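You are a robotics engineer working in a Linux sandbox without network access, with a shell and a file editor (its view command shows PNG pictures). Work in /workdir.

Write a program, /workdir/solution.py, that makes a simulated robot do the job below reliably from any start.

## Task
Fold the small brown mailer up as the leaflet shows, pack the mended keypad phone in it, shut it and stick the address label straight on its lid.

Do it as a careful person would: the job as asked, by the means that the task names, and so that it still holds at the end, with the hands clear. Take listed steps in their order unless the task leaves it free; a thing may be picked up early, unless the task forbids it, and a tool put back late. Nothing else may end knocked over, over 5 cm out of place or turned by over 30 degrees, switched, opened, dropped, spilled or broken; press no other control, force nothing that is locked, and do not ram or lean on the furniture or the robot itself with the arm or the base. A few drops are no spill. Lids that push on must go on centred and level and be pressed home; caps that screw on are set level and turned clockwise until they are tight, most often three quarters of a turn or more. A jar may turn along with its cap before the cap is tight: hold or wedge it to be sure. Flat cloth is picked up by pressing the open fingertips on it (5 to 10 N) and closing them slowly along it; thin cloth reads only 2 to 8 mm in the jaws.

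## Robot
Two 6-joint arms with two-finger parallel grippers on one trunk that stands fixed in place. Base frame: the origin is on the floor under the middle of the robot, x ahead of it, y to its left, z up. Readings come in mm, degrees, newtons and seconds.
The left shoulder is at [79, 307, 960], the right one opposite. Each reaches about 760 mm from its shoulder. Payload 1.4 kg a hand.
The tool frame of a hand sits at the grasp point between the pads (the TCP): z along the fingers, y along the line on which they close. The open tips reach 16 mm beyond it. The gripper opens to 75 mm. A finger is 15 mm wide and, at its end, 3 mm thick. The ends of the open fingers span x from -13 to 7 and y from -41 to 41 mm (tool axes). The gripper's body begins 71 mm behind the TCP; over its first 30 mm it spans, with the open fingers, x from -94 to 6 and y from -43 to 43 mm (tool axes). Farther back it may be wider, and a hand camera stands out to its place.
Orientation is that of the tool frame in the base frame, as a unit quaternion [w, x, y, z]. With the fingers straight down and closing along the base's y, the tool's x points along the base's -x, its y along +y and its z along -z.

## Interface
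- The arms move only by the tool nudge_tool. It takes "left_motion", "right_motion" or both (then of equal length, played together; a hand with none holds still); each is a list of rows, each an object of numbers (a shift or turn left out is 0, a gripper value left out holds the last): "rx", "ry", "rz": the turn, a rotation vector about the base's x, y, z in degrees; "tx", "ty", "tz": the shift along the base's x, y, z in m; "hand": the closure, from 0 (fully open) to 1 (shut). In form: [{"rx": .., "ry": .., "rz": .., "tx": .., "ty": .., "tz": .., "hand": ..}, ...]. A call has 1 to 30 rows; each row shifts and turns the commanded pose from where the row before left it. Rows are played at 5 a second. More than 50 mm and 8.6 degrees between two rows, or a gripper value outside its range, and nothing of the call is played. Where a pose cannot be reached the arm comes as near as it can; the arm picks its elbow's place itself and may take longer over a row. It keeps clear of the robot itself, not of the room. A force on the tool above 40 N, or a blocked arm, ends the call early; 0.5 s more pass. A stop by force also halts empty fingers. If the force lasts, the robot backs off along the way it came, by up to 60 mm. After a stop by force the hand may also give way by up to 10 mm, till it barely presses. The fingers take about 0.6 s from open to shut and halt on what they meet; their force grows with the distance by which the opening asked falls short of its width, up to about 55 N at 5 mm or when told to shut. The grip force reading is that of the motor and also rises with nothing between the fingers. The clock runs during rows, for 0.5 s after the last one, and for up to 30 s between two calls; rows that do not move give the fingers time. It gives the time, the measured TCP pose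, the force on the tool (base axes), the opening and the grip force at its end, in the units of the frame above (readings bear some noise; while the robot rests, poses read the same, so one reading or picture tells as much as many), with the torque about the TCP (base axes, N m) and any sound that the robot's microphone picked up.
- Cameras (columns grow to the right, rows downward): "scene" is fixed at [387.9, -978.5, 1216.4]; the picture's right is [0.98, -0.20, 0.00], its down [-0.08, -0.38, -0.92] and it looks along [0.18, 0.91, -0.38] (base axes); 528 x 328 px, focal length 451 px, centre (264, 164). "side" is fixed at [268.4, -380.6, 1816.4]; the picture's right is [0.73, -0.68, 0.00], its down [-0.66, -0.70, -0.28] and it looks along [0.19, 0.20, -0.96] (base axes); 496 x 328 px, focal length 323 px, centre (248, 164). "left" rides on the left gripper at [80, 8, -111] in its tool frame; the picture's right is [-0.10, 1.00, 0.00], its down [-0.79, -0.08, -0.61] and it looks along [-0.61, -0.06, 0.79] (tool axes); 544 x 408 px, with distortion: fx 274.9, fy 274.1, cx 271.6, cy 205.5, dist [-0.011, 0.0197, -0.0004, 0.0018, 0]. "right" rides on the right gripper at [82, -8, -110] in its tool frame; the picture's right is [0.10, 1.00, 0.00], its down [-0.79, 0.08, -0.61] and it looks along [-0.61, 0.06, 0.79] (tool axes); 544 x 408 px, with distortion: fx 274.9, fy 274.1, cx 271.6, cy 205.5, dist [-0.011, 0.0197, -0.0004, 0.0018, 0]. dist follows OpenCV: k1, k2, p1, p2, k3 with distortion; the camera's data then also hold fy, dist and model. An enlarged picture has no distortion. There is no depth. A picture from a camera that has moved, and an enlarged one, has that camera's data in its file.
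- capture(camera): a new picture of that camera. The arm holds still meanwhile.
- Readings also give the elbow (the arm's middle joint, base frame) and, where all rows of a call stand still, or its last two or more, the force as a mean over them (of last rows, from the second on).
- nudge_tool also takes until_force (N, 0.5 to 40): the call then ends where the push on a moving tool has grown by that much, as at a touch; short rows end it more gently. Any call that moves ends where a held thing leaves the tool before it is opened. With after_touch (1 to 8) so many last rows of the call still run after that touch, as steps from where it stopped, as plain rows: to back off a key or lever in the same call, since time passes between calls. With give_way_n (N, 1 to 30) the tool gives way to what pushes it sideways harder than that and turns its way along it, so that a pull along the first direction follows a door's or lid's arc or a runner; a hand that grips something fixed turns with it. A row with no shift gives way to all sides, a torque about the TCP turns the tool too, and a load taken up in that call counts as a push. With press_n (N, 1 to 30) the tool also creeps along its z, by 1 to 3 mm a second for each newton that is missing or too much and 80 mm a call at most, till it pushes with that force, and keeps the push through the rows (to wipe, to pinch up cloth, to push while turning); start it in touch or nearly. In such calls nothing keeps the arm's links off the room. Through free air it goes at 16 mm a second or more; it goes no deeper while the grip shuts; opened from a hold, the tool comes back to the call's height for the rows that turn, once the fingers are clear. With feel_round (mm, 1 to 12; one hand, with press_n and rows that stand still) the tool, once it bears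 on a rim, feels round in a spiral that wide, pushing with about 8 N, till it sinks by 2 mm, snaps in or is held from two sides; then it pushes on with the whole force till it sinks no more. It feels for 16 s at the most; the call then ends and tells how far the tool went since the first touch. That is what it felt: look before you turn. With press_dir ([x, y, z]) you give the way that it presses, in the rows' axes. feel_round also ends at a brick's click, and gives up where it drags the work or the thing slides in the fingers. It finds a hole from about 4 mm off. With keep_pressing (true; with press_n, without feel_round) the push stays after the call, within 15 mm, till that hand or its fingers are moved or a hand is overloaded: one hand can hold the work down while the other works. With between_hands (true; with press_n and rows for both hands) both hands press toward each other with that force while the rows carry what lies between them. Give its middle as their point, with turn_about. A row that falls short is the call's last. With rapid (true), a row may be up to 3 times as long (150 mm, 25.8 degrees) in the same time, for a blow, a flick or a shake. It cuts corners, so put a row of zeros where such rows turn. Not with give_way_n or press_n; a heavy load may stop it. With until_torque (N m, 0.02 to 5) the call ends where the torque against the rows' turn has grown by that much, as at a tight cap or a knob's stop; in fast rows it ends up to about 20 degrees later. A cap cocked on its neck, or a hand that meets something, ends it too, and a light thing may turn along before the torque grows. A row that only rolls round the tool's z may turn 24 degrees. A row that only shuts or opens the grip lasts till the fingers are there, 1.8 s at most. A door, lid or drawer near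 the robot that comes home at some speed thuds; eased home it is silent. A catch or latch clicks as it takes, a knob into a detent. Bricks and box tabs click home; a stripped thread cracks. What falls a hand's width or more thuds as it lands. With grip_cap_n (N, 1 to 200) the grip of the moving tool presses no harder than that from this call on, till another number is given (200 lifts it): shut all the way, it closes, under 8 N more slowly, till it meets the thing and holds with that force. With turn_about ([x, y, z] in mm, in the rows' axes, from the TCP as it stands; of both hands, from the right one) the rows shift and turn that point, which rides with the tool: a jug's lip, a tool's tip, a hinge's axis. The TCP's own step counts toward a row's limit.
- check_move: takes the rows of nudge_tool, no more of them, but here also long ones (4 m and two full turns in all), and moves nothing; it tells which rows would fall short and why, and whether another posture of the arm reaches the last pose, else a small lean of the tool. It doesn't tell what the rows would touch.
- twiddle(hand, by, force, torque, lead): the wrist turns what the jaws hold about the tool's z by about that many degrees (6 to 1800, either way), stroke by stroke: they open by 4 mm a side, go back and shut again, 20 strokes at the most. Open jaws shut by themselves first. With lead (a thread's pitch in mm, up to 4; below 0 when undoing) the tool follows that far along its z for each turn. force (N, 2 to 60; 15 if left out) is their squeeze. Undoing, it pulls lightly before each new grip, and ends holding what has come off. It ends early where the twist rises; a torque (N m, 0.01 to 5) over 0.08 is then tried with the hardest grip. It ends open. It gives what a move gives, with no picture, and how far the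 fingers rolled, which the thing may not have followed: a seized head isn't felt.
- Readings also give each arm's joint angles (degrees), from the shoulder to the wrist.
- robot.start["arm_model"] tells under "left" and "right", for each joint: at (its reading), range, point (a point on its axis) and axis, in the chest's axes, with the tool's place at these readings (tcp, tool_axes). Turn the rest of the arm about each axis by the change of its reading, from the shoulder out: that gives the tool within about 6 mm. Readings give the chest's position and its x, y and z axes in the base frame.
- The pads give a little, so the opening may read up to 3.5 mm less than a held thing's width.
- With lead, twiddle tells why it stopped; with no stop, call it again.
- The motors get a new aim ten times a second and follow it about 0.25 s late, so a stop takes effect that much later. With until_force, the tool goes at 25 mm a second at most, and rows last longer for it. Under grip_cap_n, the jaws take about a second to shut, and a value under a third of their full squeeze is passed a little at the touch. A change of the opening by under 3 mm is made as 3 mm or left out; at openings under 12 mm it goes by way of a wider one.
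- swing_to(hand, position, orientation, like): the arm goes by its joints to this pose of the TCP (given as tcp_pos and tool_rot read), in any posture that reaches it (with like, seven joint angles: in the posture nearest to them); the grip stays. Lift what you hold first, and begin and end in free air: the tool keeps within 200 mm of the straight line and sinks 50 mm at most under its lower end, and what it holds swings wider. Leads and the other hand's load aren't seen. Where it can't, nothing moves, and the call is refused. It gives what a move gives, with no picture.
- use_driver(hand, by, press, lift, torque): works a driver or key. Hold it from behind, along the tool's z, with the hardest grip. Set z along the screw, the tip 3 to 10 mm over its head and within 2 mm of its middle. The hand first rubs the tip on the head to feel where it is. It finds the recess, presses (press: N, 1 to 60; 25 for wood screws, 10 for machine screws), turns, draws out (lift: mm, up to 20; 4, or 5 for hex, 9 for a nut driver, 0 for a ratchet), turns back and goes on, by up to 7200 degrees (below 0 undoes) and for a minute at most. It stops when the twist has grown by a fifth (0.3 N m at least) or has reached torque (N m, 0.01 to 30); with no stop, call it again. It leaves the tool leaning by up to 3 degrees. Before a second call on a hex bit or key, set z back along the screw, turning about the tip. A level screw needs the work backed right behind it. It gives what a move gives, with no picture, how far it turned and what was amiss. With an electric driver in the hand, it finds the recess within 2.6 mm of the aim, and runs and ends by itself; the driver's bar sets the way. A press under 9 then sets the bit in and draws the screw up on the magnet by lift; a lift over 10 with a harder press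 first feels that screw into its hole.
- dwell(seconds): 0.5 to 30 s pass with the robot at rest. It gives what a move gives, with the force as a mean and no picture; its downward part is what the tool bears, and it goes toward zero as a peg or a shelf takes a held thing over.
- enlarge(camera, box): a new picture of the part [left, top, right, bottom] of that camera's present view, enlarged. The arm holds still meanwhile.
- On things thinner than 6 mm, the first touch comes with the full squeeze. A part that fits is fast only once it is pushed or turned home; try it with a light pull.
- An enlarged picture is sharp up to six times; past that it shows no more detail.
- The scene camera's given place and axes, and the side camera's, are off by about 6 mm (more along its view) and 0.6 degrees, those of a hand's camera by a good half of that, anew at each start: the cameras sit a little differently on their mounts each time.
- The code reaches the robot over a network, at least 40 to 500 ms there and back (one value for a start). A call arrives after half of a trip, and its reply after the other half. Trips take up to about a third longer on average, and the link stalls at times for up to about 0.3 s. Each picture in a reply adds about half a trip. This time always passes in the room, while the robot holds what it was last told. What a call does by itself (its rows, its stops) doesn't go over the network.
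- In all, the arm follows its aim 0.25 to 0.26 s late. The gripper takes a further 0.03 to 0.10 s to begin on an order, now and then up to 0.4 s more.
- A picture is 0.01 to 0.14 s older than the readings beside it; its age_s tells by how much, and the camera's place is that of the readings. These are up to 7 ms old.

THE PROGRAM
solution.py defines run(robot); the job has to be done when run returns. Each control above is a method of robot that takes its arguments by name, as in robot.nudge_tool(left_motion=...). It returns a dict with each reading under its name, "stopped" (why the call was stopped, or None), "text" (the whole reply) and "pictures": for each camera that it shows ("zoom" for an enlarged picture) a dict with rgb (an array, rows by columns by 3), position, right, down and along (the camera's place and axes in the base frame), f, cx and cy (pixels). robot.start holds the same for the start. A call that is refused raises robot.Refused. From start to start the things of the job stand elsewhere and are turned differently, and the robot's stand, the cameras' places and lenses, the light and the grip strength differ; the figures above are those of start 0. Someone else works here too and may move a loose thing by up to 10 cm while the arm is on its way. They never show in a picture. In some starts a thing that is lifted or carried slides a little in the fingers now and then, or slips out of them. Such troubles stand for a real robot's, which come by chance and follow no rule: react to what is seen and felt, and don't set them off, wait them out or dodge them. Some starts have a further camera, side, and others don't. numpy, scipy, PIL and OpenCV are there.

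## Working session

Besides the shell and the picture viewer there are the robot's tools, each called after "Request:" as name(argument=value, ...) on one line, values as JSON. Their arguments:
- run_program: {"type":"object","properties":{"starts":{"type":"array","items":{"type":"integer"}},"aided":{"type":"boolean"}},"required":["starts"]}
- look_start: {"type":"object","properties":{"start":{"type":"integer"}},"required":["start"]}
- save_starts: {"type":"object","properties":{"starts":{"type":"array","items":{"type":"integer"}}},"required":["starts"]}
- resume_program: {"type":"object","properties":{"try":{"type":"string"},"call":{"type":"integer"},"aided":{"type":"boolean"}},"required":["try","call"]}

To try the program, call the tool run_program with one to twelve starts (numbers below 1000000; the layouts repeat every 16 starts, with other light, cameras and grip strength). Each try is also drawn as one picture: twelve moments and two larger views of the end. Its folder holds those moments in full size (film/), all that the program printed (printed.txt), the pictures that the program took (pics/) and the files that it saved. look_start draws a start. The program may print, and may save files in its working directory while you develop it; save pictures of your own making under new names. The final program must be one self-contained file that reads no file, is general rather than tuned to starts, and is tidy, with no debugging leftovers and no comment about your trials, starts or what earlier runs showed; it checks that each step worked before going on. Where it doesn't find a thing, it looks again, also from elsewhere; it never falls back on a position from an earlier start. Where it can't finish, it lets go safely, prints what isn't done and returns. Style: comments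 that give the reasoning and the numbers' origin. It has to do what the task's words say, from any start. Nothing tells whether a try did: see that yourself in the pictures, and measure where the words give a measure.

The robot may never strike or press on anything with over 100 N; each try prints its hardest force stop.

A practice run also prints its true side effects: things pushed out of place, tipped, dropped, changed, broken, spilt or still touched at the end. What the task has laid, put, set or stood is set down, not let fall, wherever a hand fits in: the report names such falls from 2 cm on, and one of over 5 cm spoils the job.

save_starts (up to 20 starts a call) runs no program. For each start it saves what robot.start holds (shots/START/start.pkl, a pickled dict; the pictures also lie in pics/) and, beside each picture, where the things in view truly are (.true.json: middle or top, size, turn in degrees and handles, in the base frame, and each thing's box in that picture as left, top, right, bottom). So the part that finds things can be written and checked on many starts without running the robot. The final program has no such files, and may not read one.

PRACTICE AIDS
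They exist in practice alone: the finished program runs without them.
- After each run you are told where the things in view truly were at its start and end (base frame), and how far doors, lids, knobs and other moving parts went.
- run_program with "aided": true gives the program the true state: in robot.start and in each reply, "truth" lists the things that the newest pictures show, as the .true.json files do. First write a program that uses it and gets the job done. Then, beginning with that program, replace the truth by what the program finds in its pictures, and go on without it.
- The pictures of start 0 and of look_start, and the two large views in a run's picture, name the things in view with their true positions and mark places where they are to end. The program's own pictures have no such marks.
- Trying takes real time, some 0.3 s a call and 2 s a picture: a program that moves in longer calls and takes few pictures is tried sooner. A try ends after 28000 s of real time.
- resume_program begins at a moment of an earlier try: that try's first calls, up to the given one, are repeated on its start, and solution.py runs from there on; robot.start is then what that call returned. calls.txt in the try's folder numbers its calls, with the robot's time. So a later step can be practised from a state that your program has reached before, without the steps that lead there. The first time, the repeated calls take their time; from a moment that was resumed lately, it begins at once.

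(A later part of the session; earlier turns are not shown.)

```bash
cd /workdir; cat src/88_stations.py src/40_room.py
```

```text
# ---------------------------------------------------------------------------------------------------- making room
SLIDE_N, SLIDE_MU = 8, 0.4
DRAG_TURNS = [(15, -10, 15), (15, 0, 15), (24, 14, 55)]
HOME = np.array([410, 10, -88])  # x, y and yaw of the mailer that suit both arms in nearly all steps
RIMS = {name: edge_samples(panel.outline.points, 25)[0] for name, panel in PANELS.items()}
WORK_AREA = Outline(mirrored([(150, -115), (250, -65), (250, 170), (110, 260)]))  # where the hands come low


class Stager(Labeller):
    """Moves the mailer to where the next step has room, and the phone out of the way."""

    def leeway(self, places, ignore=()):
        """The mm that the mailer has to spare at places (x, y, yaw): to other things, and before it tips off the bench."""
        points = np.vstack([apply(F, RIMS[name]) for name, F in frames(self.angles).items()])
        points = spread_out(points, places, TABLE + CARD)
        gaps = [block_gap(points, block).min(-1) + 12 * (name == "trunk") for name, block in self.all_but(*ignore).items()]
        return np.min(gaps + [places[..., 0] - self.near - 60, self.left - 90 - places[..., 1]], 0)

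    def way(self, goal, ignore=()):
        """The best of many ways to slide the mailer to a place, each through two others; and its leeway."""
        rng, start, middle = np.random.default_rng(0), xy_yaw(self.M), np.array([0, 45, 0])

        def moved(places, sign):  # the blank needs least room when it turns about its middle
            return places + sign * (turned("ZX", places[..., 2], 0) @ middle)

        turn = wrap(goal[2] - start[2])
        ends = [moved(np.array([start, (*goal[:2], start[2] + t)]), 1) for t in (turn, turn - 360 * np.sign(turn))[:1 + (abs(turn) > 100)]]
        keys = np.repeat([np.linspace(*pair, 4) for pair in ends], 150, 0)
        keys[:, 1:3] += rng.normal(0, (45, 60, abs(turn) / 5), (len(keys), 2, 3)) * (np.arange(len(keys)) % 150 / 100)[:, None, None]
        t = np.linspace(0, 1, 7)[1:, None]
        ways = moved((keys[:, :-1, None] * (1 - t) + keys[:, 1:, None] * t).reshape(len(keys), -1, 3), -1)
        allowance = max(0, 15 - self.leeway(start, ignore)) * np.linspace(1, -1, ways.shape[1]).clip(0)  # to get out of a tight spot
        leeway = (self.leeway(ways, ignore) + allowance).min(1)
        lengths = np.linalg.norm(np.diff(keys, axis=1) * (1, 1, 2), axis=-1).sum(1)
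        k = np.argmax(np.minimum(leeway, 20) - lengths / 40)
        return np.vstack([start, ways[k]]), leeway[k]

    def slide(self, way):
        """Moves the mailer along the first part of a way, as far as the hands can turn with it."""
        way = way[:max(2, np.sum(np.maximum.accumulate(np.abs(way[:, 2] - way[0, 2])) < 80))]
        places = np.array([self.M] + [T for a, b in zip(way, way[1:]) for T in line(level(*a), level(*b), 10, 4)])
        sampled = np.linspace(0, len(places) - 1, 4).astype(int)
        (self.shove if self.angles["front"] > 65 and not self.shut() else self.drag)(places, sampled, [self.angles] + [{}] * 3)
        self.M = places[-1]

    def drag(self, places, sampled, states):
        """Drags the mailer under the fingertips of both hands. It only turns along if they are far apart."""
        grid = ground_grid((0, 70), (180, 160), 0, 20).reshape(-1, 3)
        spots = np.vstack([grid[PANELS[name].outline.distance(grid) < -12] for name, F in frames(self.angles).items() if F[2, 2] > cos(5)])
        if self.shut():
            spots = lifted(rectangle(144, 30), LID_TOP)
        tips, middle = (np.stack([apply(T, points) for T in places], -2) for points in (spots, (0, 35, 0)))
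        tips = tips[((tips[..., 0] > self.near + 20) & (tips[..., 1] < self.left - 20)).all(1)]  # over the bench
        paths, ways, first = {}, {}, None
        for side, arm in self.arms.items():
            # A hand that points away from its shoulder digs in or lifts off as it slides, so that is the last choice.
            turns, costs = AHEAD @ hand_turn(side, DRAG_TURNS), (0, 15, 60)
            grips = place(turns[:, None, None], tips).reshape(-1, len(places), 4, 4)
            spare = self.spare(arm, grips[:, sampled], 0, states)
            outward = np.minimum((side * (middle - tips)[..., 1]).min(1), 130)
            for k in np.argsort(np.add.outer(costs, -outward).ravel() - 8 * np.minimum(spare, 3))[:200]:
                spheres = body(arm, grips[k, sampled], 0)[0]
                if spare[k] > -12 and (first is None or apart(first, spheres) > 0):
                    break
            else:
                raise Failed(f"no room for the {arm.name} hand to slide the mailer")
            dev_log("  foothold", apply(inv(self.M), tips[k % len(tips), 0]), k // len(tips), round(spare[k]))  #DEV
            paths[arm], ways[arm], first = grips[k], unit(np.diff(tips[k % len(tips)], axis=0)), spheres
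        for arm, path in paths.items():
            self.hold(Hold(arm, inv(self.M) @ path[0], 0, SLIDE_N))
        self.together({arm: (list(path[1:]), 0, SLIDE_N * (SLIDE_MU * ways[arm] - EZ)) for arm, path in paths.items()})
        dev_log("  slid", xy_yaw(places[-1]), "tip lag", *[apply(arm.goal, TIP) - apply(arm.pose(), TIP) for arm in paths], verbose=True)  #DEV
        self.together({arm: ([arm.pose()] * 2, 0, [-SLIDE_N / 2 * EZ, 0 * EZ]) for arm in paths}, rest=0)
        for arm in paths:
            self.unhold(arm)

    def shove(self, places, sampled, states):
        """Takes the mailer by its upright front wall, beside the thumb notch, with the hand that has more room."""
        front, plans = min(self.angles["front"], 90), []
        for side, arm in self.arms.items():
            def make(x):
                grip = place(turned("XYZ", 90 - front, side * x[:, 0], side * 90) @ UPRIGHT, self.spot("front", side * 38, -80, -CARD / 2, {}))
                return inv(self.M) @ places[sampled] @ grip[:, None]

            self.cramp = side * places[:, 1, 3].mean() / 50
            try:
                grip = self.best(arm, make, [12], [22], 30, states, ["front"])[0][0]
                plans.append((self.cramp, side, grip))
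            except Failed:
                continue
        if not plans:
            raise Failed("neither hand can slide the mailer")
        _, side, grip = min(plans)
        arm, grips = self.arms[side], places @ grip
        self.travel(arm, shift(grips[0], 50 * EZ), 30, cap=20, rest=0)
        self.via(arm, [grips[0]], step=12, free=True)
        self.stay(arm, 7, 0, rest=0)
        self.go(arm, list(grips[1:]), rest=2)
        self.stay(arm, 3, 30, rest=0)
        self.via(arm, [shift(grips[-1], 50 * EZ)], step=12, rest=0)

    def rate(self, step, **changes):
        """The room that a step would lack if things were otherwise, such as M, the mailer's place."""
        now = {name: getattr(self, name) for name in changes}
        vars(self).update(changes, cramp=0)
        try:
            next(step())
            return self.cramp
        except Failed:
            return np.inf
        finally:
            vars(self).update(now)

    def station(self, step):
        """A place where the step has clearly more room than it has here, or None."""
        def awkward(p, ignore=()):  # near HOME the steps have margins that the model of the hands does not show
            x, y, yaw = p - HOME
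            astray = np.linalg.norm([x, y / 2.5, wrap(yaw - y / 10) * 2.5])  # off the middle, it turns to face the robot
            if astray > 130:
                return np.inf
            cramp = self.rate(step, M=level(*p), blocks=self.all_but(*ignore))
            return cramp + max(0, astray - 18) / 3 + max(0, 8 - self.leeway(p, ignore))

        here = xy_yaw(self.M)
        cramp = awkward(here)
        if cramp <= 4:
            return None
        places = HOME + np.stack(np.meshgrid(range(-140, 81, 20), range(-120, 181, 30), range(-24, 25, 12)), -1).reshape(-1, 3)
        cost = np.linalg.norm((places - HOME) * (1, 0.4, 2.5), axis=1)
        places[:, 2] += (places[:, 1] - HOME[1]) // 10
        cost += 8 * np.maximum(0, 25 - self.leeway(places, ["phone"]))
        best, tried = (cramp - 4, None), []
        for p in places[np.argsort(cost)]:
            if best[0] <= 2 or len(tried) == 14:
                break
            if all(np.linalg.norm((p - q) * (1, 0.7, 2)) > 38 for q in tried):
                tried.append(p)
                best = min(best, (awkward(p, ["phone"]), p), key=lambda pair: pair[0])
        dev_log("  station", here, np.round(cramp), "->", best, len(tried))  #DEV
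        return best[1]

    def phone_place(self, way):
        """Where to put the phone: clear of the mailer's way and of the hands' work, and handy to pack. None if it is."""
        def rim(places):
            return spread_out(edge_samples(rectangle(*PHONE[:2]), 16)[0], places, TABLE + 8)

        def clear(places):
            shapes = [(WORK_AREA, way[-1], 10)] + [(BLANK_SHAPE, p, -10) for p in way]
            return np.min([shape.distance(apply(inv(level(*p)), rim(places))) + more for shape, p, more in shapes], (0, 2))

        def unhandy(phone):
            return self.rate(self.pack, M=level(*way[-1]), phone=phone)

        here = xy_yaw(self.phone)
        now = clear(here[None])[0] - 50 * (unhandy(self.phone) > 12)
        if now >= 3:
            return None
        grid = np.meshgrid(range(0, 360, 30), np.arange(self.near + 35, 640, 15), np.arange(-50, self.left - 30, 15), indexing="ij")
        places = np.stack([*grid[1:], grid[0]], -1).reshape(-1, 3)
        # The open fingers need 20 mm beside the phone, and the gripper's body 50 beside anything tall.
        gaps = [block_gap(rim(places), block).min(1) - 40 for block in self.all_but("phone").values()]
        gaps += [rim(places)[..., 0].min(1) - self.near + 5, self.left - rim(places)[..., 1].max(1) + 5, clear(places)]
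        grips = place(turned("ZX", places[:, 2], 0) @ hand_turn(-1, (5, 0, 90)), lifted(places[:, :2], TABLE))
        score = np.minimum(np.min(gaps + [3 * (posture(self.arms[-1], grips)[0] - 3)], 0), 20)
        order = [k for k in np.argsort(np.linalg.norm(places - here, axis=1) / 60 - score) if score[k] > now + 8]
        tried = []
        for p in places[order]:
            if len(tried) < 20 and all(np.linalg.norm((p - q) * (1, 1, 2)) > 55 for q in tried):
                tried.append(p)
                spot = level(*p, TABLE)
                if self.rate(lambda: self.carry_phone(spot)) < 6 and unhandy(spot) < 8:
                    dev_log("  phone clear", round(now), p, round(clear(p[None])[0]), len(tried), verbose=True)  #DEV
                    return spot
        dev_log("  no place for the phone", round(now), len(tried))  #DEV
        return None


# ---------------------------------------------------------------------------------------------------- clearance
AHEAD = rot(EZ, -90)  # the mailer's axes when its front faces the robot
UPRIGHT = axes(-EZ, -EY)  # fingers down, closing along X, the camera toward the mailer's front


def hand_turn(side, angles):
    """The tool's rotation in the mailer's axes, for arrays of (lean, back, spin).

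    From UPRIGHT, spin swings the camera to the hand's own side, lean tips the wrist to that side, and back tips
    it toward the mailer's front.
    """
    lean, back, spin = np.moveaxis(np.asarray(angles, float), -1, 0)
    return turned("XYZ", back, side * lean, side * spin) @ UPRIGHT


def hand_tilt(side, tilt, azimuth, spin=0):
    """The rotation that tips the wrist toward an azimuth (0: the front, 90: its own side), both fingertips level."""
    return turned("ZXZ", side * azimuth, tilt, side * spin) @ UPRIGHT


def posture(arm, T):
    """Closed-form inverse kinematics for whole arrays of poses, with the link lengths of the arm model.

    Gives the degrees that are left to the nearest joint limit, and points along wrist, forearm and upper arm.
    """
    upper, fore, wrist_link, s = 264.0, 252.2, 74.0, -arm.side
    shoulder, R = np.array([60, 300 * s, 960.0]), T[..., :3, :3]
    wrist = R @ (-44, 0, -166.3) + T[..., :3, 3] - shoulder
    x, z, outward = R[..., 0], R[..., 2], unit(wrist * (1, 1, 0))
    pitch = np.arctan2((z * outward).sum(-1), z[..., 2]) % (2 * np.pi)
    along = outward * np.sin(pitch)[..., None] + EZ * np.cos(pitch)[..., None]
    across = outward * np.cos(pitch)[..., None] - EZ * np.sin(pitch)[..., None]
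    knuckle = wrist - wrist_link * along
    r, h = (knuckle * outward).sum(-1) - 20, knuckle[..., 2]
    bend = np.arccos(np.clip((r * r + h * h - upper ** 2 - fore ** 2) / (2 * upper * fore), -1, 1))
    lift = np.arctan2(r, h) - np.arctan2(fore * np.sin(bend), upper + fore * np.cos(bend))
    q = np.stack([-s * np.arctan2(wrist[..., 1], wrist[..., 0]), lift, bend + 13.76 * RAD,
                  pitch - lift - bend - 13.76 * RAD, np.arccos(np.clip(-s * (z * np.cross(EZ, outward)).sum(-1), -1, 1)),
                  np.arctan2((x * np.cross(-s * z, across)).sum(-1), (x * across).sum(-1))], -1)
    margin = np.minimum(q - arm.chain.limits[:, 0], arm.chain.limits[:, 1] - q).min(-1) / RAD
    margin = np.minimum(margin, (upper + fore - np.hypot(r, h)) / 2)
    elbow = outward * (20 + upper * np.sin(lift))[..., None] + EZ * upper * np.cos(lift)[..., None]
    points = [wrist - across * 45, wrist - across * 70] + [knuckle + (elbow - knuckle) * t for t in np.linspace(0, 1, 6)]
    return margin, np.stack(points + [elbow * t for t in (0.75, 0.5, 0.25, 0)], -2) + shoulder


def hand_spheres():
    """The shut hand as spheres: centre, radius, the finger it moves with (-1, 0, 1), and the gap it should keep."""
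    spheres = []
    for finger in (-1, 1):
        for z in (13, 5, -5, -17, -30, -44, -60):  # a finger thickens toward its root, and its -x side slopes out
            r = 1.5 + (16 - z) * 0.1
            back = -5 if z > 10 else -13 - max(0, 4 - z) * 1.05
            spheres += [(x, finger * r, z, r + 1, finger, 3 * (z < -10))
                        for x in np.linspace(6 - r, back + r, int(max(2, (6 - back) / max(2 * r, 8) + 1)))]
    spheres += [(x, y, -85, 15, 0, 6) for x in (-80, -56, -32, -8) for y in (-30, -10, 10, 30)]  # rail
    spheres += [(-44, 0, z, 31, 0, 10) for z in (-110, -135, -160, -185)]  # motor
    spheres += [(x, 0, -113, 7, 0, 12) for x in (0, 20, 40, 60)] + [(88, 0, -120, 22, 0, 8)]  # camera on its stalk
    return np.array(spheres)


HAND = hand_spheres()
RADIUS = np.r_[HAND[:, 3], 33, 33, 42, [40] * 9]  # the hand's spheres, then those of the arm
KEEP = np.r_[HAND[:, 5], [12] * 12]  # 0 marks the fingertips
FINGER = np.r_[HAND[:, 4] != 0, [False] * 12]


def body(arm, T, opening):
    """The centres of the arm's spheres at the poses T, and the margin to its joint limits."""
    margin, links = posture(arm, T)
    local = HAND[:, :3] + np.asarray(opening, float)[..., None, None] / 2 * HAND[:, 4:5] * EY
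    return np.concatenate([local @ np.swapaxes(T[..., :3, :3], -1, -2) + T[..., None, :3, 3], links], -2), margin


def shunned(radius):
    """How far a sphere has to stay from the other arm: the robot refuses to come closer, above all at its wrists."""
    return radius + np.where(radius > 32, 15, 8)


def apart(a, b):
    """The room left between two arms, whose spheres are at a and b at the same moments."""
    return (np.linalg.norm(a[:, :, None] - b[:, None], axis=-1) - shunned(RADIUS) - shunned(RADIUS)[:, None]).min()


def swept(arm, T, opening):
    """The space that an arm takes up over the poses T: a search tree for each size of sphere."""
    centres = body(arm, np.asarray(T), opening)[0].reshape(-1, len(RADIUS), 3)
    sizes = (0, 5, 10, 15, 22, 33, 42)
    return [(cKDTree(centres[:, (RADIUS > low) & (RADIUS <= high)].reshape(-1, 3)), shunned(high))
            for low, high in zip(sizes, sizes[1:])]


def block_gap(points, block):
    T, half = block
    return np.linalg.norm(np.maximum(np.abs(apply(inv(T), points)) - half, 0), axis=-1)


class Room:
    """What is known of the things on the bench, and the search for hand poses that keep clear of them."""

    def __init__(self):
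        self.M = None  # the mailer's pose
        self.angles = dict.fromkeys(CREASES, 0.0)
        self.cramp = 0.0  # the mm of room that the plans made so far lack
        self.blocks = {"trunk": (pose(None, (0, 0, 426)), np.array([TRUNK, 900, 426]))}  # pose and half sizes

    def state(self, **changes):
        return {**self.angles, **changes}

    def all_but(self, *names):
        return {name: block for name, block in self.blocks.items() if name not in names}

    def spot(self, name, x, y, off, changes):
        """The point `off` mm off the outer face of a panel, at (x, y) of the flat blank, in the mailer's frame."""
        return apply(frames(self.state(**changes))[name], (x, y, -CARD - off))

    def card_gaps(self, points, angles):
        """The distances from points to each panel that does not lie on the bench."""
        for name, F in frames(angles).items():
            if F[2, 2] < 0.999 or abs(F[2, 3]) > CARD:
                p = apply(inv(self.M @ F), points)
                yield name, np.hypot(np.maximum(PANELS[name].outline.distance(p), 0),
                                     np.maximum(np.abs(p[..., 2] + CARD / 2) - CARD / 2, 0))

    def gaps(self, arm, T, opening, states=None, touch=(), other=()):
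        """Spare room of each candidate path T[n], by what limits it. states: the creases at each pose of the paths.

        The fingers may meet the panels in `touch`; `other` is the space swept by the other arm.
        """
        centres, margin = body(arm, T, opening)
        need = RADIUS + KEEP
        gaps = {"reach": (margin - 6).min(-1) * 1.5, "bench": (centres[..., 2] - TABLE - need)[..., KEEP > 0].min((1, 2))}
        if arm.cargo is not None:
            points = arm.cargo @ np.swapaxes(T[..., :3, :3], -1, -2) + T[..., None, :3, 3]
            gaps["cargo"] = np.min([gap for _, gap in self.card_gaps(points, self.angles)]
                                   + [block_gap(points, block) for block in self.blocks.values()], 0).min((1, 2)) - 10
        camera = centres[..., len(HAND) - 1:len(HAND), :]  # the one part of the hand that can meet its own upper arm
        gaps["own arm"] = np.linalg.norm(camera - centres[..., -5:, :], axis=-1).min((1, 2)) - 100
        for name, block in self.blocks.items():
            gaps[name] = (block_gap(centres, block) - need - 10).min((1, 2))
        states = [] if self.M is None else states or [self.angles]
        for k, angles in enumerate(states):
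            points = centres[:, k:k + 1] if len(states) == centres.shape[1] else centres
            for name, gap in self.card_gaps(points, angles):
                gap = gap - need
                gap = np.where(KEEP == 0, 99, gap + 12 * FINGER) if name in touch else gap + 8 * (KEEP == 0)
                gaps[name] = np.minimum(gaps.get(name, 99), gap.min((1, 2)))
        for tree, radius in other:
            gap = (tree.query(centres, distance_upper_bound=130)[0] - radius - shunned(RADIUS)).min((1, 2))
            gaps["other arm"] = np.minimum(gaps.get("other arm", 99), gap)
        return gaps

    def spare(self, *arguments, **options):
        return np.min(list(self.gaps(*arguments, **options).values()), 0)

    def best(self, arm, make, like, span, opening, states=None, touch=(), other=(), pull=6):
        """Searches like +- span for the numbers whose path make(x), in the mailer's frame, has the most room.

        10 mm to spare are enough; beyond that, numbers near `like` win. Gives the path and the numbers.
        """
        like, span, rng = np.array(like, float), np.array(span, float), np.random.default_rng(0)
        tries = np.vstack([0 * like, rng.uniform(-1, 1, (160, len(like))) * (span > 0)])
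        for generation in range(5):
            if generation == 0 and self.spare(arm, self.M @ make(like[None]), opening, states, touch, other)[0] >= 10:
                kept = tries[:1]
                break
            spare = self.spare(arm, self.M @ make(like + tries * span), opening, states, touch, other)
            kept = tries[np.argsort(pull * np.sqrt((tries ** 2).mean(1)) - np.minimum(spare, 10))[:10]]
            noise = rng.normal(0, 0.25 * 0.7 ** generation, (80, len(like)))
            tries = np.vstack([kept, np.clip(np.repeat(kept, 8, 0) + noise, -1, 1) * (span > 0)])
        x = like + kept[0] * span
        path = make(x[None])
        gaps = {name: gap[0] for name, gap in self.gaps(arm, self.M @ path, opening, states, touch, other).items()}
        dev_plan(self, arm, x, gaps)  #DEV
        self.cramp += max(0, -min(gaps.values()))
        if min(gaps.values()) < -15 or gaps["reach"] < -6:
            raise Failed(f"no room for the {arm.name} hand ({min(gaps, key=gaps.get)})")
        return path[0], x
```

```bash
cd /workdir; cat src/30_arm.py src/45_moves.py
```

```text
# ---------------------------------------------------------------------------------------------------- the arms
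HANDS = {-1: "left", 1: "right"}
JOINTS = [0, 1, 3, 4, 5, 6]  # the third of the seven readings belongs to no joint
OPEN = 75.0
TIP = np.array([0, 0, 16.0])  # the point between the fingertips, in the tool's frame
# What the joints do under load, from the readings beside camera poses: the servo's stiffness (N m per radian), the
# give of the link that no reading shows (radians per N m), its slack, and the lag that friction usually causes.
SERVO = np.array([80, 80, 80, 10, 10, 10.0])
GIVE = np.array([0, 0.045, -0.07, 0.72, 0.85, 0]) * RAD
SLACK = np.array([-0.165, -0.07, -0.04, -0.02, -0.06, -0.03]) * RAD
FRICTION = np.array([0.2, 1.0, 0.95, 0.75, 0.7, 0.6]) * RAD
MASSES = np.array([1.47, 0.98, 0.47, 0.40, 0.55])  # kg: upper arm, forearm, two wrist links, gripper
UNCALIBRATED = np.eye(18)[16] * -0.9  # see Arm.calibrate; both shoulder mounts nod by about 0.9 degrees


def place(R, p, point=TIP):
    """Tool poses with the rotations R that put a point of the tool at p. Takes whole arrays."""
    R = np.asarray(R)
    p = np.asarray(p, float) - (R @ np.asarray(point, float)[..., None])[..., 0]
    T = np.zeros(p.shape[:-1] + (4, 4))
    T[..., :3, :3], T[..., :3, 3], T[..., 3, 3] = R, p, 1
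    return T


def read_pose(reply, hand):
    w, x, y, z = reply[hand + "_tool_rot"]
    return pose(Rotation.from_quat([x, y, z, w]).as_matrix(), reply[hand + "_tcp_pos"])


def camera_pose(picture):
    R = np.stack([picture["right"], picture["down"], picture["along"]], 1)
    return pose(Rotation.from_matrix(R).as_matrix(), picture["position"])


class Chain:
    """The arm as its readings see it. Joint angles are in radians."""

    def __init__(self, model, chest):
        self.home = np.radians(model["at"])[JOINTS]
        self.limits = np.radians(model["range"])[JOINTS]
        self.points = np.array(model["point"])[JOINTS] + chest
        self.axes = unit(np.array(model["axis"])[JOINTS])
        R = Rotation.from_matrix(np.array(model["tool_axes"]).T).as_matrix()
        self.tool = pose(R, np.array(model["tcp"]) + chest)

    def links(self, q):
        """The tool's pose, and a point on each joint's axis and its direction."""
        R, p, points, directions = np.eye(3), np.zeros(3), np.empty((6, 3)), np.empty((6, 3))
        for i in range(6):
            points[i], directions[i] = R @ self.points[i] + p, R @ self.axes[i]
            R = R @ from_rotvec(self.axes[i] * (q[i] - self.home[i]))
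            p = points[i] - R @ self.points[i]
        return pose(R, p) @ self.tool, points, directions

    def forward(self, q):
        return self.links(q)[0]

    def jacobian(self, q):
        T, points, directions = self.links(q)
        return T, np.vstack([np.cross(directions, T[:3, 3] - points).T, directions.T])

    def inverse(self, T, q, limited=True):
        """Joint angles for T, from q on, and the mm that they fall short (a radian counts as 200 mm)."""
        weights = np.array([1, 1, 1, 200, 200, 200.0])
        for _ in range(40):
            now, J = self.jacobian(q)
            error, J = diff(T, now) * weights, J * weights[:, None]
            if np.abs(error).max() < 0.01:
                break
            step = np.linalg.solve(J.T @ J + 10 * np.eye(6), J.T @ error)
            q = q + step * min(1, 0.4 / np.abs(step).max())
            q = np.clip(q, *self.limits.T) if limited else q
        return q, np.linalg.norm(error)


class Arm:
    """One soft arm: where its tool truly is, and what to command so that it gets somewhere and pushes there.

    A joint stops short of its command by its friction, and gives way to a load like a spring. Both are added to
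    the commands beforehand, which makes the arm exact in free air and lets it press with a chosen force.
    """

    def __init__(self, side, start):
        self.side, self.name = side, HANDS[side]
        self.chain = Chain(start["arm_model"][self.name], np.round(start["chest position"], -1))
        self.read(start)
        self.command_q = self.q.copy()
        self.nominal_mount = inv(read_pose(start, self.name)) @ camera_pose(start["pictures"][self.name])
        self.offset, self.friction = np.zeros(6), FRICTION.copy()
        self.doubt = np.tile(np.diag([0.15, 0.3]) ** 2 * RAD ** 2, (6, 1, 1))  # of offset and friction
        self.opening, self.load, self.travelled = OPEN, np.zeros(9), np.zeros(6)
        self.cargo = None  # points of a thing that it carries, in the tool's frame
        self.calibrate(UNCALIBRATED)
        self.restart(start)

    def calibrate(self, x):
        """x: six joint zeros, shift and turn of the camera's mount, shift and turn of the shoulder."""
        shoulder = pose(None, self.chain.points[0])
        self.zero = x[:6] * RAD
        self.mount = self.nominal_mount @ pose(from_rotvec(x[9:12] * RAD), x[6:9])
        self.base = shoulder @ pose(from_rotvec(x[15:18] * RAD), x[12:15]) @ inv(shoulder)
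        self.goal, self.goal_q = self.pose(), self.q.copy()

    def read(self, reply):
        rough = np.radians(reply[self.name + "_joint angles"])[JOINTS]
        self.q = self.chain.inverse(read_pose(reply, self.name), rough, limited=False)[0]
        self.width = reply[self.name + "_width"]

    def restart(self, reply):
        """After a stop, the robot takes the place it has reached for its command, though not exactly."""
        self.command, self.command_q = read_pose(reply, self.name), self.q.copy()
        self.goal, self.goal_q = self.pose(), self.q.copy()
        self.heading, self.adrift = np.zeros(6), True

    def gravity(self, q):
        T, points, directions = self.chain.links(q)
        centres = np.array([points[1:3].mean(0), points[2:4].mean(0), points[4], points[5], apply(T, (-45, 0, -110))])
        borne = MASSES * (np.arange(1, 6) >= np.arange(6)[:, None])
        lever = ((centres - points[:, None]) * borne[..., None]).sum(1) / 1000
        return -9.81 * (directions[:, 0] * lever[:, 1] - directions[:, 1] * lever[:, 0])

    def friction_at(self, q):
        """The shoulder's friction grows with the weight it bears."""
        return self.friction + np.eye(6)[1] * 0.13 * RAD * (abs(self.gravity(q)[1]) - 7)

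    def bent(self):
        """The joint angles with the give and slack that the readings miss."""
        lag, friction = self.command_q - self.q, self.friction_at(self.q)
        torque = SERVO * (lag - self.offset - np.clip(lag - self.offset, -friction, friction))
        return self.q + GIVE * (self.gravity(self.q) - torque) + SLACK * np.clip(lag / FRICTION, -1, 1)

    def pose(self):
        return self.base @ self.chain.forward(self.bent() + self.zero)

    def compliance(self, point):
        """How far a point of the tool gives way, in mm per N."""
        T, J = self.chain.jacobian(self.q)
        moves = J[:3] + np.cross(J[3:].T, T[:3, :3] @ point).T
        return moves @ np.diag(1 / SERVO + GIVE) @ moves.T / 1000

    def plan(self, path, loads):
        """The poses to command for a path of true poses. A load is force, point of the tool, and torque (N mm)."""
        q, resting, heading, travelled, commands = self.goal_q, self.q, self.heading, np.zeros(6), []
        for T, load in zip(path, loads):
            q, short = self.chain.inverse(inv(self.base) @ T, q + self.zero + GIVE * self.gravity(q))
            if short > 15:
                raise Failed(f"the {self.name} arm does not reach")
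            q = q - self.zero - GIVE * self.gravity(q)
            step = q - resting
            moving = np.abs(step) > 0.12 * RAD
            travelled = np.where(moving & (np.sign(step) != heading), 0, travelled) + np.abs(step) * moving
            heading, resting = np.where(moving, np.sign(step), heading), np.where(moving, q, resting)
            wrench = np.r_[load[:3], np.cross(T[:3, :3] @ load[3:6], load[:3]) + load[6:]]
            spring = self.chain.jacobian(q)[1].T @ wrench / 1000 * (1 / SERVO + GIVE)
            commands.append(q + self.offset + heading * (0.9 * self.friction_at(q) - SLACK) + spring)
        state = dict(goal=path[-1], goal_q=q, heading=heading, travelled=travelled, load=loads[-1], command_q=commands[-1])
        return [self.chain.forward(c) for c in commands], state

    def learn(self):
        """After a move through free air, a Kalman filter per joint updates its offset and its friction."""
        lag = self.command_q - self.q - self.offset - self.heading * self.friction_at(self.q)
        self.doubt += np.diag([0.05, 0.03]) ** 2 * RAD ** 2
        for i in np.flatnonzero(self.travelled > 0.8 * RAD):
            seen = np.array([1, self.heading[i]])
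            gain = self.doubt[i] @ seen / (seen @ self.doubt[i] @ seen + (0.2 * RAD) ** 2)
            self.offset[i] += gain[0] * np.clip(lag[i], -RAD, RAD)
            self.friction[i] += gain[1] * np.clip(lag[i], -RAD, RAD)
            self.doubt[i] -= np.outer(gain, seen @ self.doubt[i])


def load(force, point=TIP, torque=(0, 0, 0)):
    """What a point of the tool is to exert."""
    return np.r_[force, point, torque].astype(float)


def padded(values, n):
    values = list(values)
    return values + values[-1:] * (n - len(values))


class Rig:
    """Both arms behind the robot's calls."""

    def __init__(self, robot):
        self.robot = robot
        self.arms = {side: Arm(side, robot.start) for side in HANDS}
        self.stopped, self.heard = None, ""

    def call(self, name, **arguments):
        reply = getattr(self.robot, name)(**arguments)
        dev_call(self, name, reply)  #DEV
        if "left_tcp_pos" in reply:
            for arm in self.arms.values():
                arm.read(reply)
        return reply

    def play(self, moves, rest=1, free=False, cap=None, resumes=4):
        """moves: arm -> (true poses, openings, loads), one row each; shorter lists hold their last value."""
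        n = max(len(path) for path, _, _ in moves.values())
        moves = {arm: [padded(values, n) for values in move] for arm, move in moves.items()}
        plans = {arm: arm.plan(path, loads) for arm, (path, _, loads) in moves.items()}
        rows, source = {arm: [] for arm in moves}, []
        for k in range(n):
            steps = {arm: diff(plan[k], plan[k - 1] if k else arm.command) for arm, (plan, _) in plans.items()}
            parts = int(np.ceil(max(max(1, np.linalg.norm(d[:3]) / 49, np.linalg.norm(d[3:]) / RAD / 8.5)
                                    for d in steps.values())))  # a row may have 50 mm and 8.6 degrees
            source += [k] * parts
            for arm, d in steps.items():
                row = np.r_[d[:3] / parts / 1000, d[3:] / RAD / parts, np.clip(1 - moves[arm][1][k] / OPEN, 0, 1)]
                rows[arm] += [dict(zip(("tx", "ty", "tz", "rx", "ry", "rz", "hand"), row.tolist()))] * parts
        source += [n - 1] * rest
        for arm, (plan, state) in plans.items():
            vars(arm).update(state, command=plan[-1], opening=moves[arm][1][-1])
            rows[arm] += [{"hand": rows[arm][-1]["hand"]}] * rest
        options, self.heard = {} if cap is None else {"grip_cap_n": cap}, ""
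        for first in range(0, len(source), 30):
            reply = self.call("nudge_tool", **{a.name + "_motion": rows[a][first:first + 30] for a in moves}, **options)
            self.stopped, self.heard = reply["stopped"], self.heard + reply["text"]
            if self.stopped:
                # A stop lets go of both arms' commands, also of an arm that only stood and pressed.
                for arm in self.arms.values():
                    if arm not in moves and arm.load[:3].any():
                        moves[arm] = [[arm.goal] * n, [arm.opening] * n, [arm.load] * n]
                    arm.restart(reply)
                # Card that slips off a finger counts as a thing lost, but is no reason to stop folding.
                if "left the tool" in self.stopped and resumes:
                    row = [int(word) for word in self.stopped.split() if word.isdigit()][:1] or [1]
                    k = source[min(first + row[0], len(source)) - 1]
                    left = {arm: [values[k:] for values in move] for arm, move in moves.items()}
                    return self.play(left, rest, False, cap, resumes - 1)
                raise Stopped(self.stopped)
        for arm in moves:
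            arm.adrift |= f"{arm.name} hand out of reach" in self.heard
            if free and arm.adrift and not arm.load[:3].any():
                self.anchor(arm)
            elif free:
                arm.learn()

    def anchor(self, arm):
        """Rows are relative, so after a stop the robot's command is not exactly known. A swing sets it anew."""
        arm.command_q = arm.command_q - arm.offset
        arm.command = arm.chain.forward(arm.command_q)
        x, y, z, w = Rotation.from_matrix(arm.command[:3, :3]).as_quat().tolist()
        try:
            self.call("swing_to", hand=arm.name, position=arm.command[:3, 3].tolist(), orientation=[w, x, y, z],
                      like=np.insert(np.degrees(arm.command_q), 2, 0).tolist())
        except self.robot.Refused as refusal:
            dev_log("  swing refused", refusal)  #DEV
            arm.restart(self.call("dwell", seconds=0.5))
            return
        arm.offset, arm.adrift = np.zeros(6), False
        arm.doubt[:, 0], arm.doubt[:, :, 0], arm.doubt[:, 0, 0] = 0, 0, (0.15 * RAD) ** 2
        dev_log("  anchored", arm.name, *[(a.command_q - a.q) / RAD for a in self.arms.values()], verbose=True)  #DEV

    def dwell(self, seconds):
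        self.call("dwell", seconds=seconds)


# ---------------------------------------------------------------------------------------------------- moving
class Mover(Room):
    """Moves of the hands that all steps share."""

    def __init__(self, robot):
        super().__init__()
        self.rig = Rig(robot)
        self.arms = self.rig.arms

    def tip(self, arm, point=TIP):
        """Where a point of the tool is, in the mailer's frame."""
        return apply(inv(self.M) @ arm.pose(), point)

    def together(self, moves, **options):
        """moves: arm -> (poses, opening, force). Opening and force are one value or a list; None keeps the opening."""
        full = {}
        for arm, (path, opening, force) in moves.items():
            loads = [f if len(f) == 9 else load(f) for f in np.atleast_2d(np.zeros(3) if force is None else force)]
            full[arm] = (path, np.atleast_1d(arm.opening if opening is None else opening), loads)
        self.rig.play(full, **options)

    def go(self, arm, path, opening=None, force=None, **options):
        self.together({arm: (path, opening, force)}, **options)

    def stay(self, arm, rows, opening=None, force=None, **options):
        self.go(arm, [arm.goal] * rows, opening, force, **options)

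    def via(self, arm, keys, step=8, turn=5, opening=None, force=None, **options):
        """Straight from one key pose to the next."""
        path, openings = [arm.goal], [arm.opening]
        for T, width in zip(keys, np.broadcast_to(arm.opening if opening is None else opening, len(keys))):
            part = line(path[-1], T, step, turn)
            path += part
            openings += list(np.linspace(openings[-1], width, len(part) + 1)[1:])
        self.go(arm, path[1:], openings[1:], force, **options)

    def route(self, arm, goal, opening, other):
        """The shortest of some detours (higher, farther out, nearer) that is clear: poses, openings and spare room."""
        def numbers(T):
            back, lean, spin = Rotation.from_matrix(AHEAD.T @ T[:3, :3] @ UPRIGHT.T).as_euler("XYZ", degrees=True)
            return np.r_[apply(T, TIP), lean * arm.side, back, wrap(spin * arm.side - 30) + 30]  # as the wrist turns

        def poses(x):
            return place(AHEAD @ hand_turn(arm.side, x[..., 3:]), x[..., :3])

        start, end, routes = numbers(arm.goal), numbers(goal), []
        for height in (0, 815, 850, 900, 960):
            a, b = (np.r_[x[:2], max(x[2], height), x[3:]] for x in (start, end))
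            routes += [(start, a, a + (b - a) * np.repeat([0.5, turn], 3) - (near, arm.side * out, 0, 0, 0, 0), b, end)
                       for turn in (0.5, 0, 1) for out in (0, 80, 160) for near in (0, 80, 150)]
        routes = np.array(routes)
        widths = np.array([arm.opening, arm.opening, (arm.opening + opening) / 2, opening, opening])
        t = np.linspace(0, 1, 7)[1:, None]
        samples = poses((routes[:, :-1, None] * (1 - t) + routes[:, 1:, None] * t).reshape(len(routes), -1, 6))
        sampled_widths = np.interp(np.arange(1, 25) / 6, range(5), widths)
        spare = self.spare(arm, samples[:1], sampled_widths, other=other)
        if spare[0] < 8:
            spare = self.spare(arm, samples, sampled_widths, other=other)
        lengths = np.linalg.norm(np.diff(routes[:len(spare)], axis=1), axis=-1).sum(1)
        k = np.argmax(np.minimum(spare, 8) - lengths / 100)
        path, openings = [], []
        for i, (a, b) in enumerate(zip(routes[k], routes[k][1:])):
            n = int(np.ceil(max(np.linalg.norm((b - a)[:3]) / 40, np.abs(b - a)[3:].sum() / 9)))
            pause = 2 * (n > 0 and i < 3 and k > 0 and spare[k] < 8)  # the lagging arm would cut a tight corner
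            path += padded(poses(np.linspace(a, b, n + 1)[1:]), n + pause) if n else []
            openings += padded(np.linspace(widths[i], widths[i + 1], n + 1)[1:], n + pause)
        dev_route(self, arm, samples[k:k + 1], sampled_widths, other, spare[k])  #DEV
        return path or [goal], openings[:-1] + [opening], spare[k]

    def standing(self, arm):
        return swept(arm, [arm.goal], arm.opening)

    def travel(self, arm, goal, opening=None, **options):
        path, openings, spare = self.route(arm, goal, arm.opening if opening is None else opening,
                                           self.standing(self.arms[-arm.side]))
        if spare < -25:
            raise Failed(f"no way for the {arm.name} hand")
        self.go(arm, path, openings, **{"free": True, **options})

    def travel_both(self, goals, opening, **options):
        """goals: side -> pose. The hands go at the same time if they stay apart, else one after the other."""
        routes = {self.arms[side]: self.route(self.arms[side], T, opening, ()) for side, T in goals.items()}
        n = max(len(path) for path, _, _ in routes.values())
        a, b = (body(arm, np.array(padded(path, n)), padded(widths, n))[0] for arm, (path, widths, _) in routes.items())
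        if apart(a, b) > 0 and min(spare for _, _, spare in routes.values()) > -25:
            self.together({arm: (path, widths, None) for arm, (path, widths, _) in routes.items()}, free=True, **options)
            return
        blocked = {s: self.route(self.arms[s], T, opening, self.standing(self.arms[-s]))[2] for s, T in goals.items()}
        for side in sorted(goals, key=blocked.get, reverse=True):
            self.travel(self.arms[side], goals[side], opening, **options)
```

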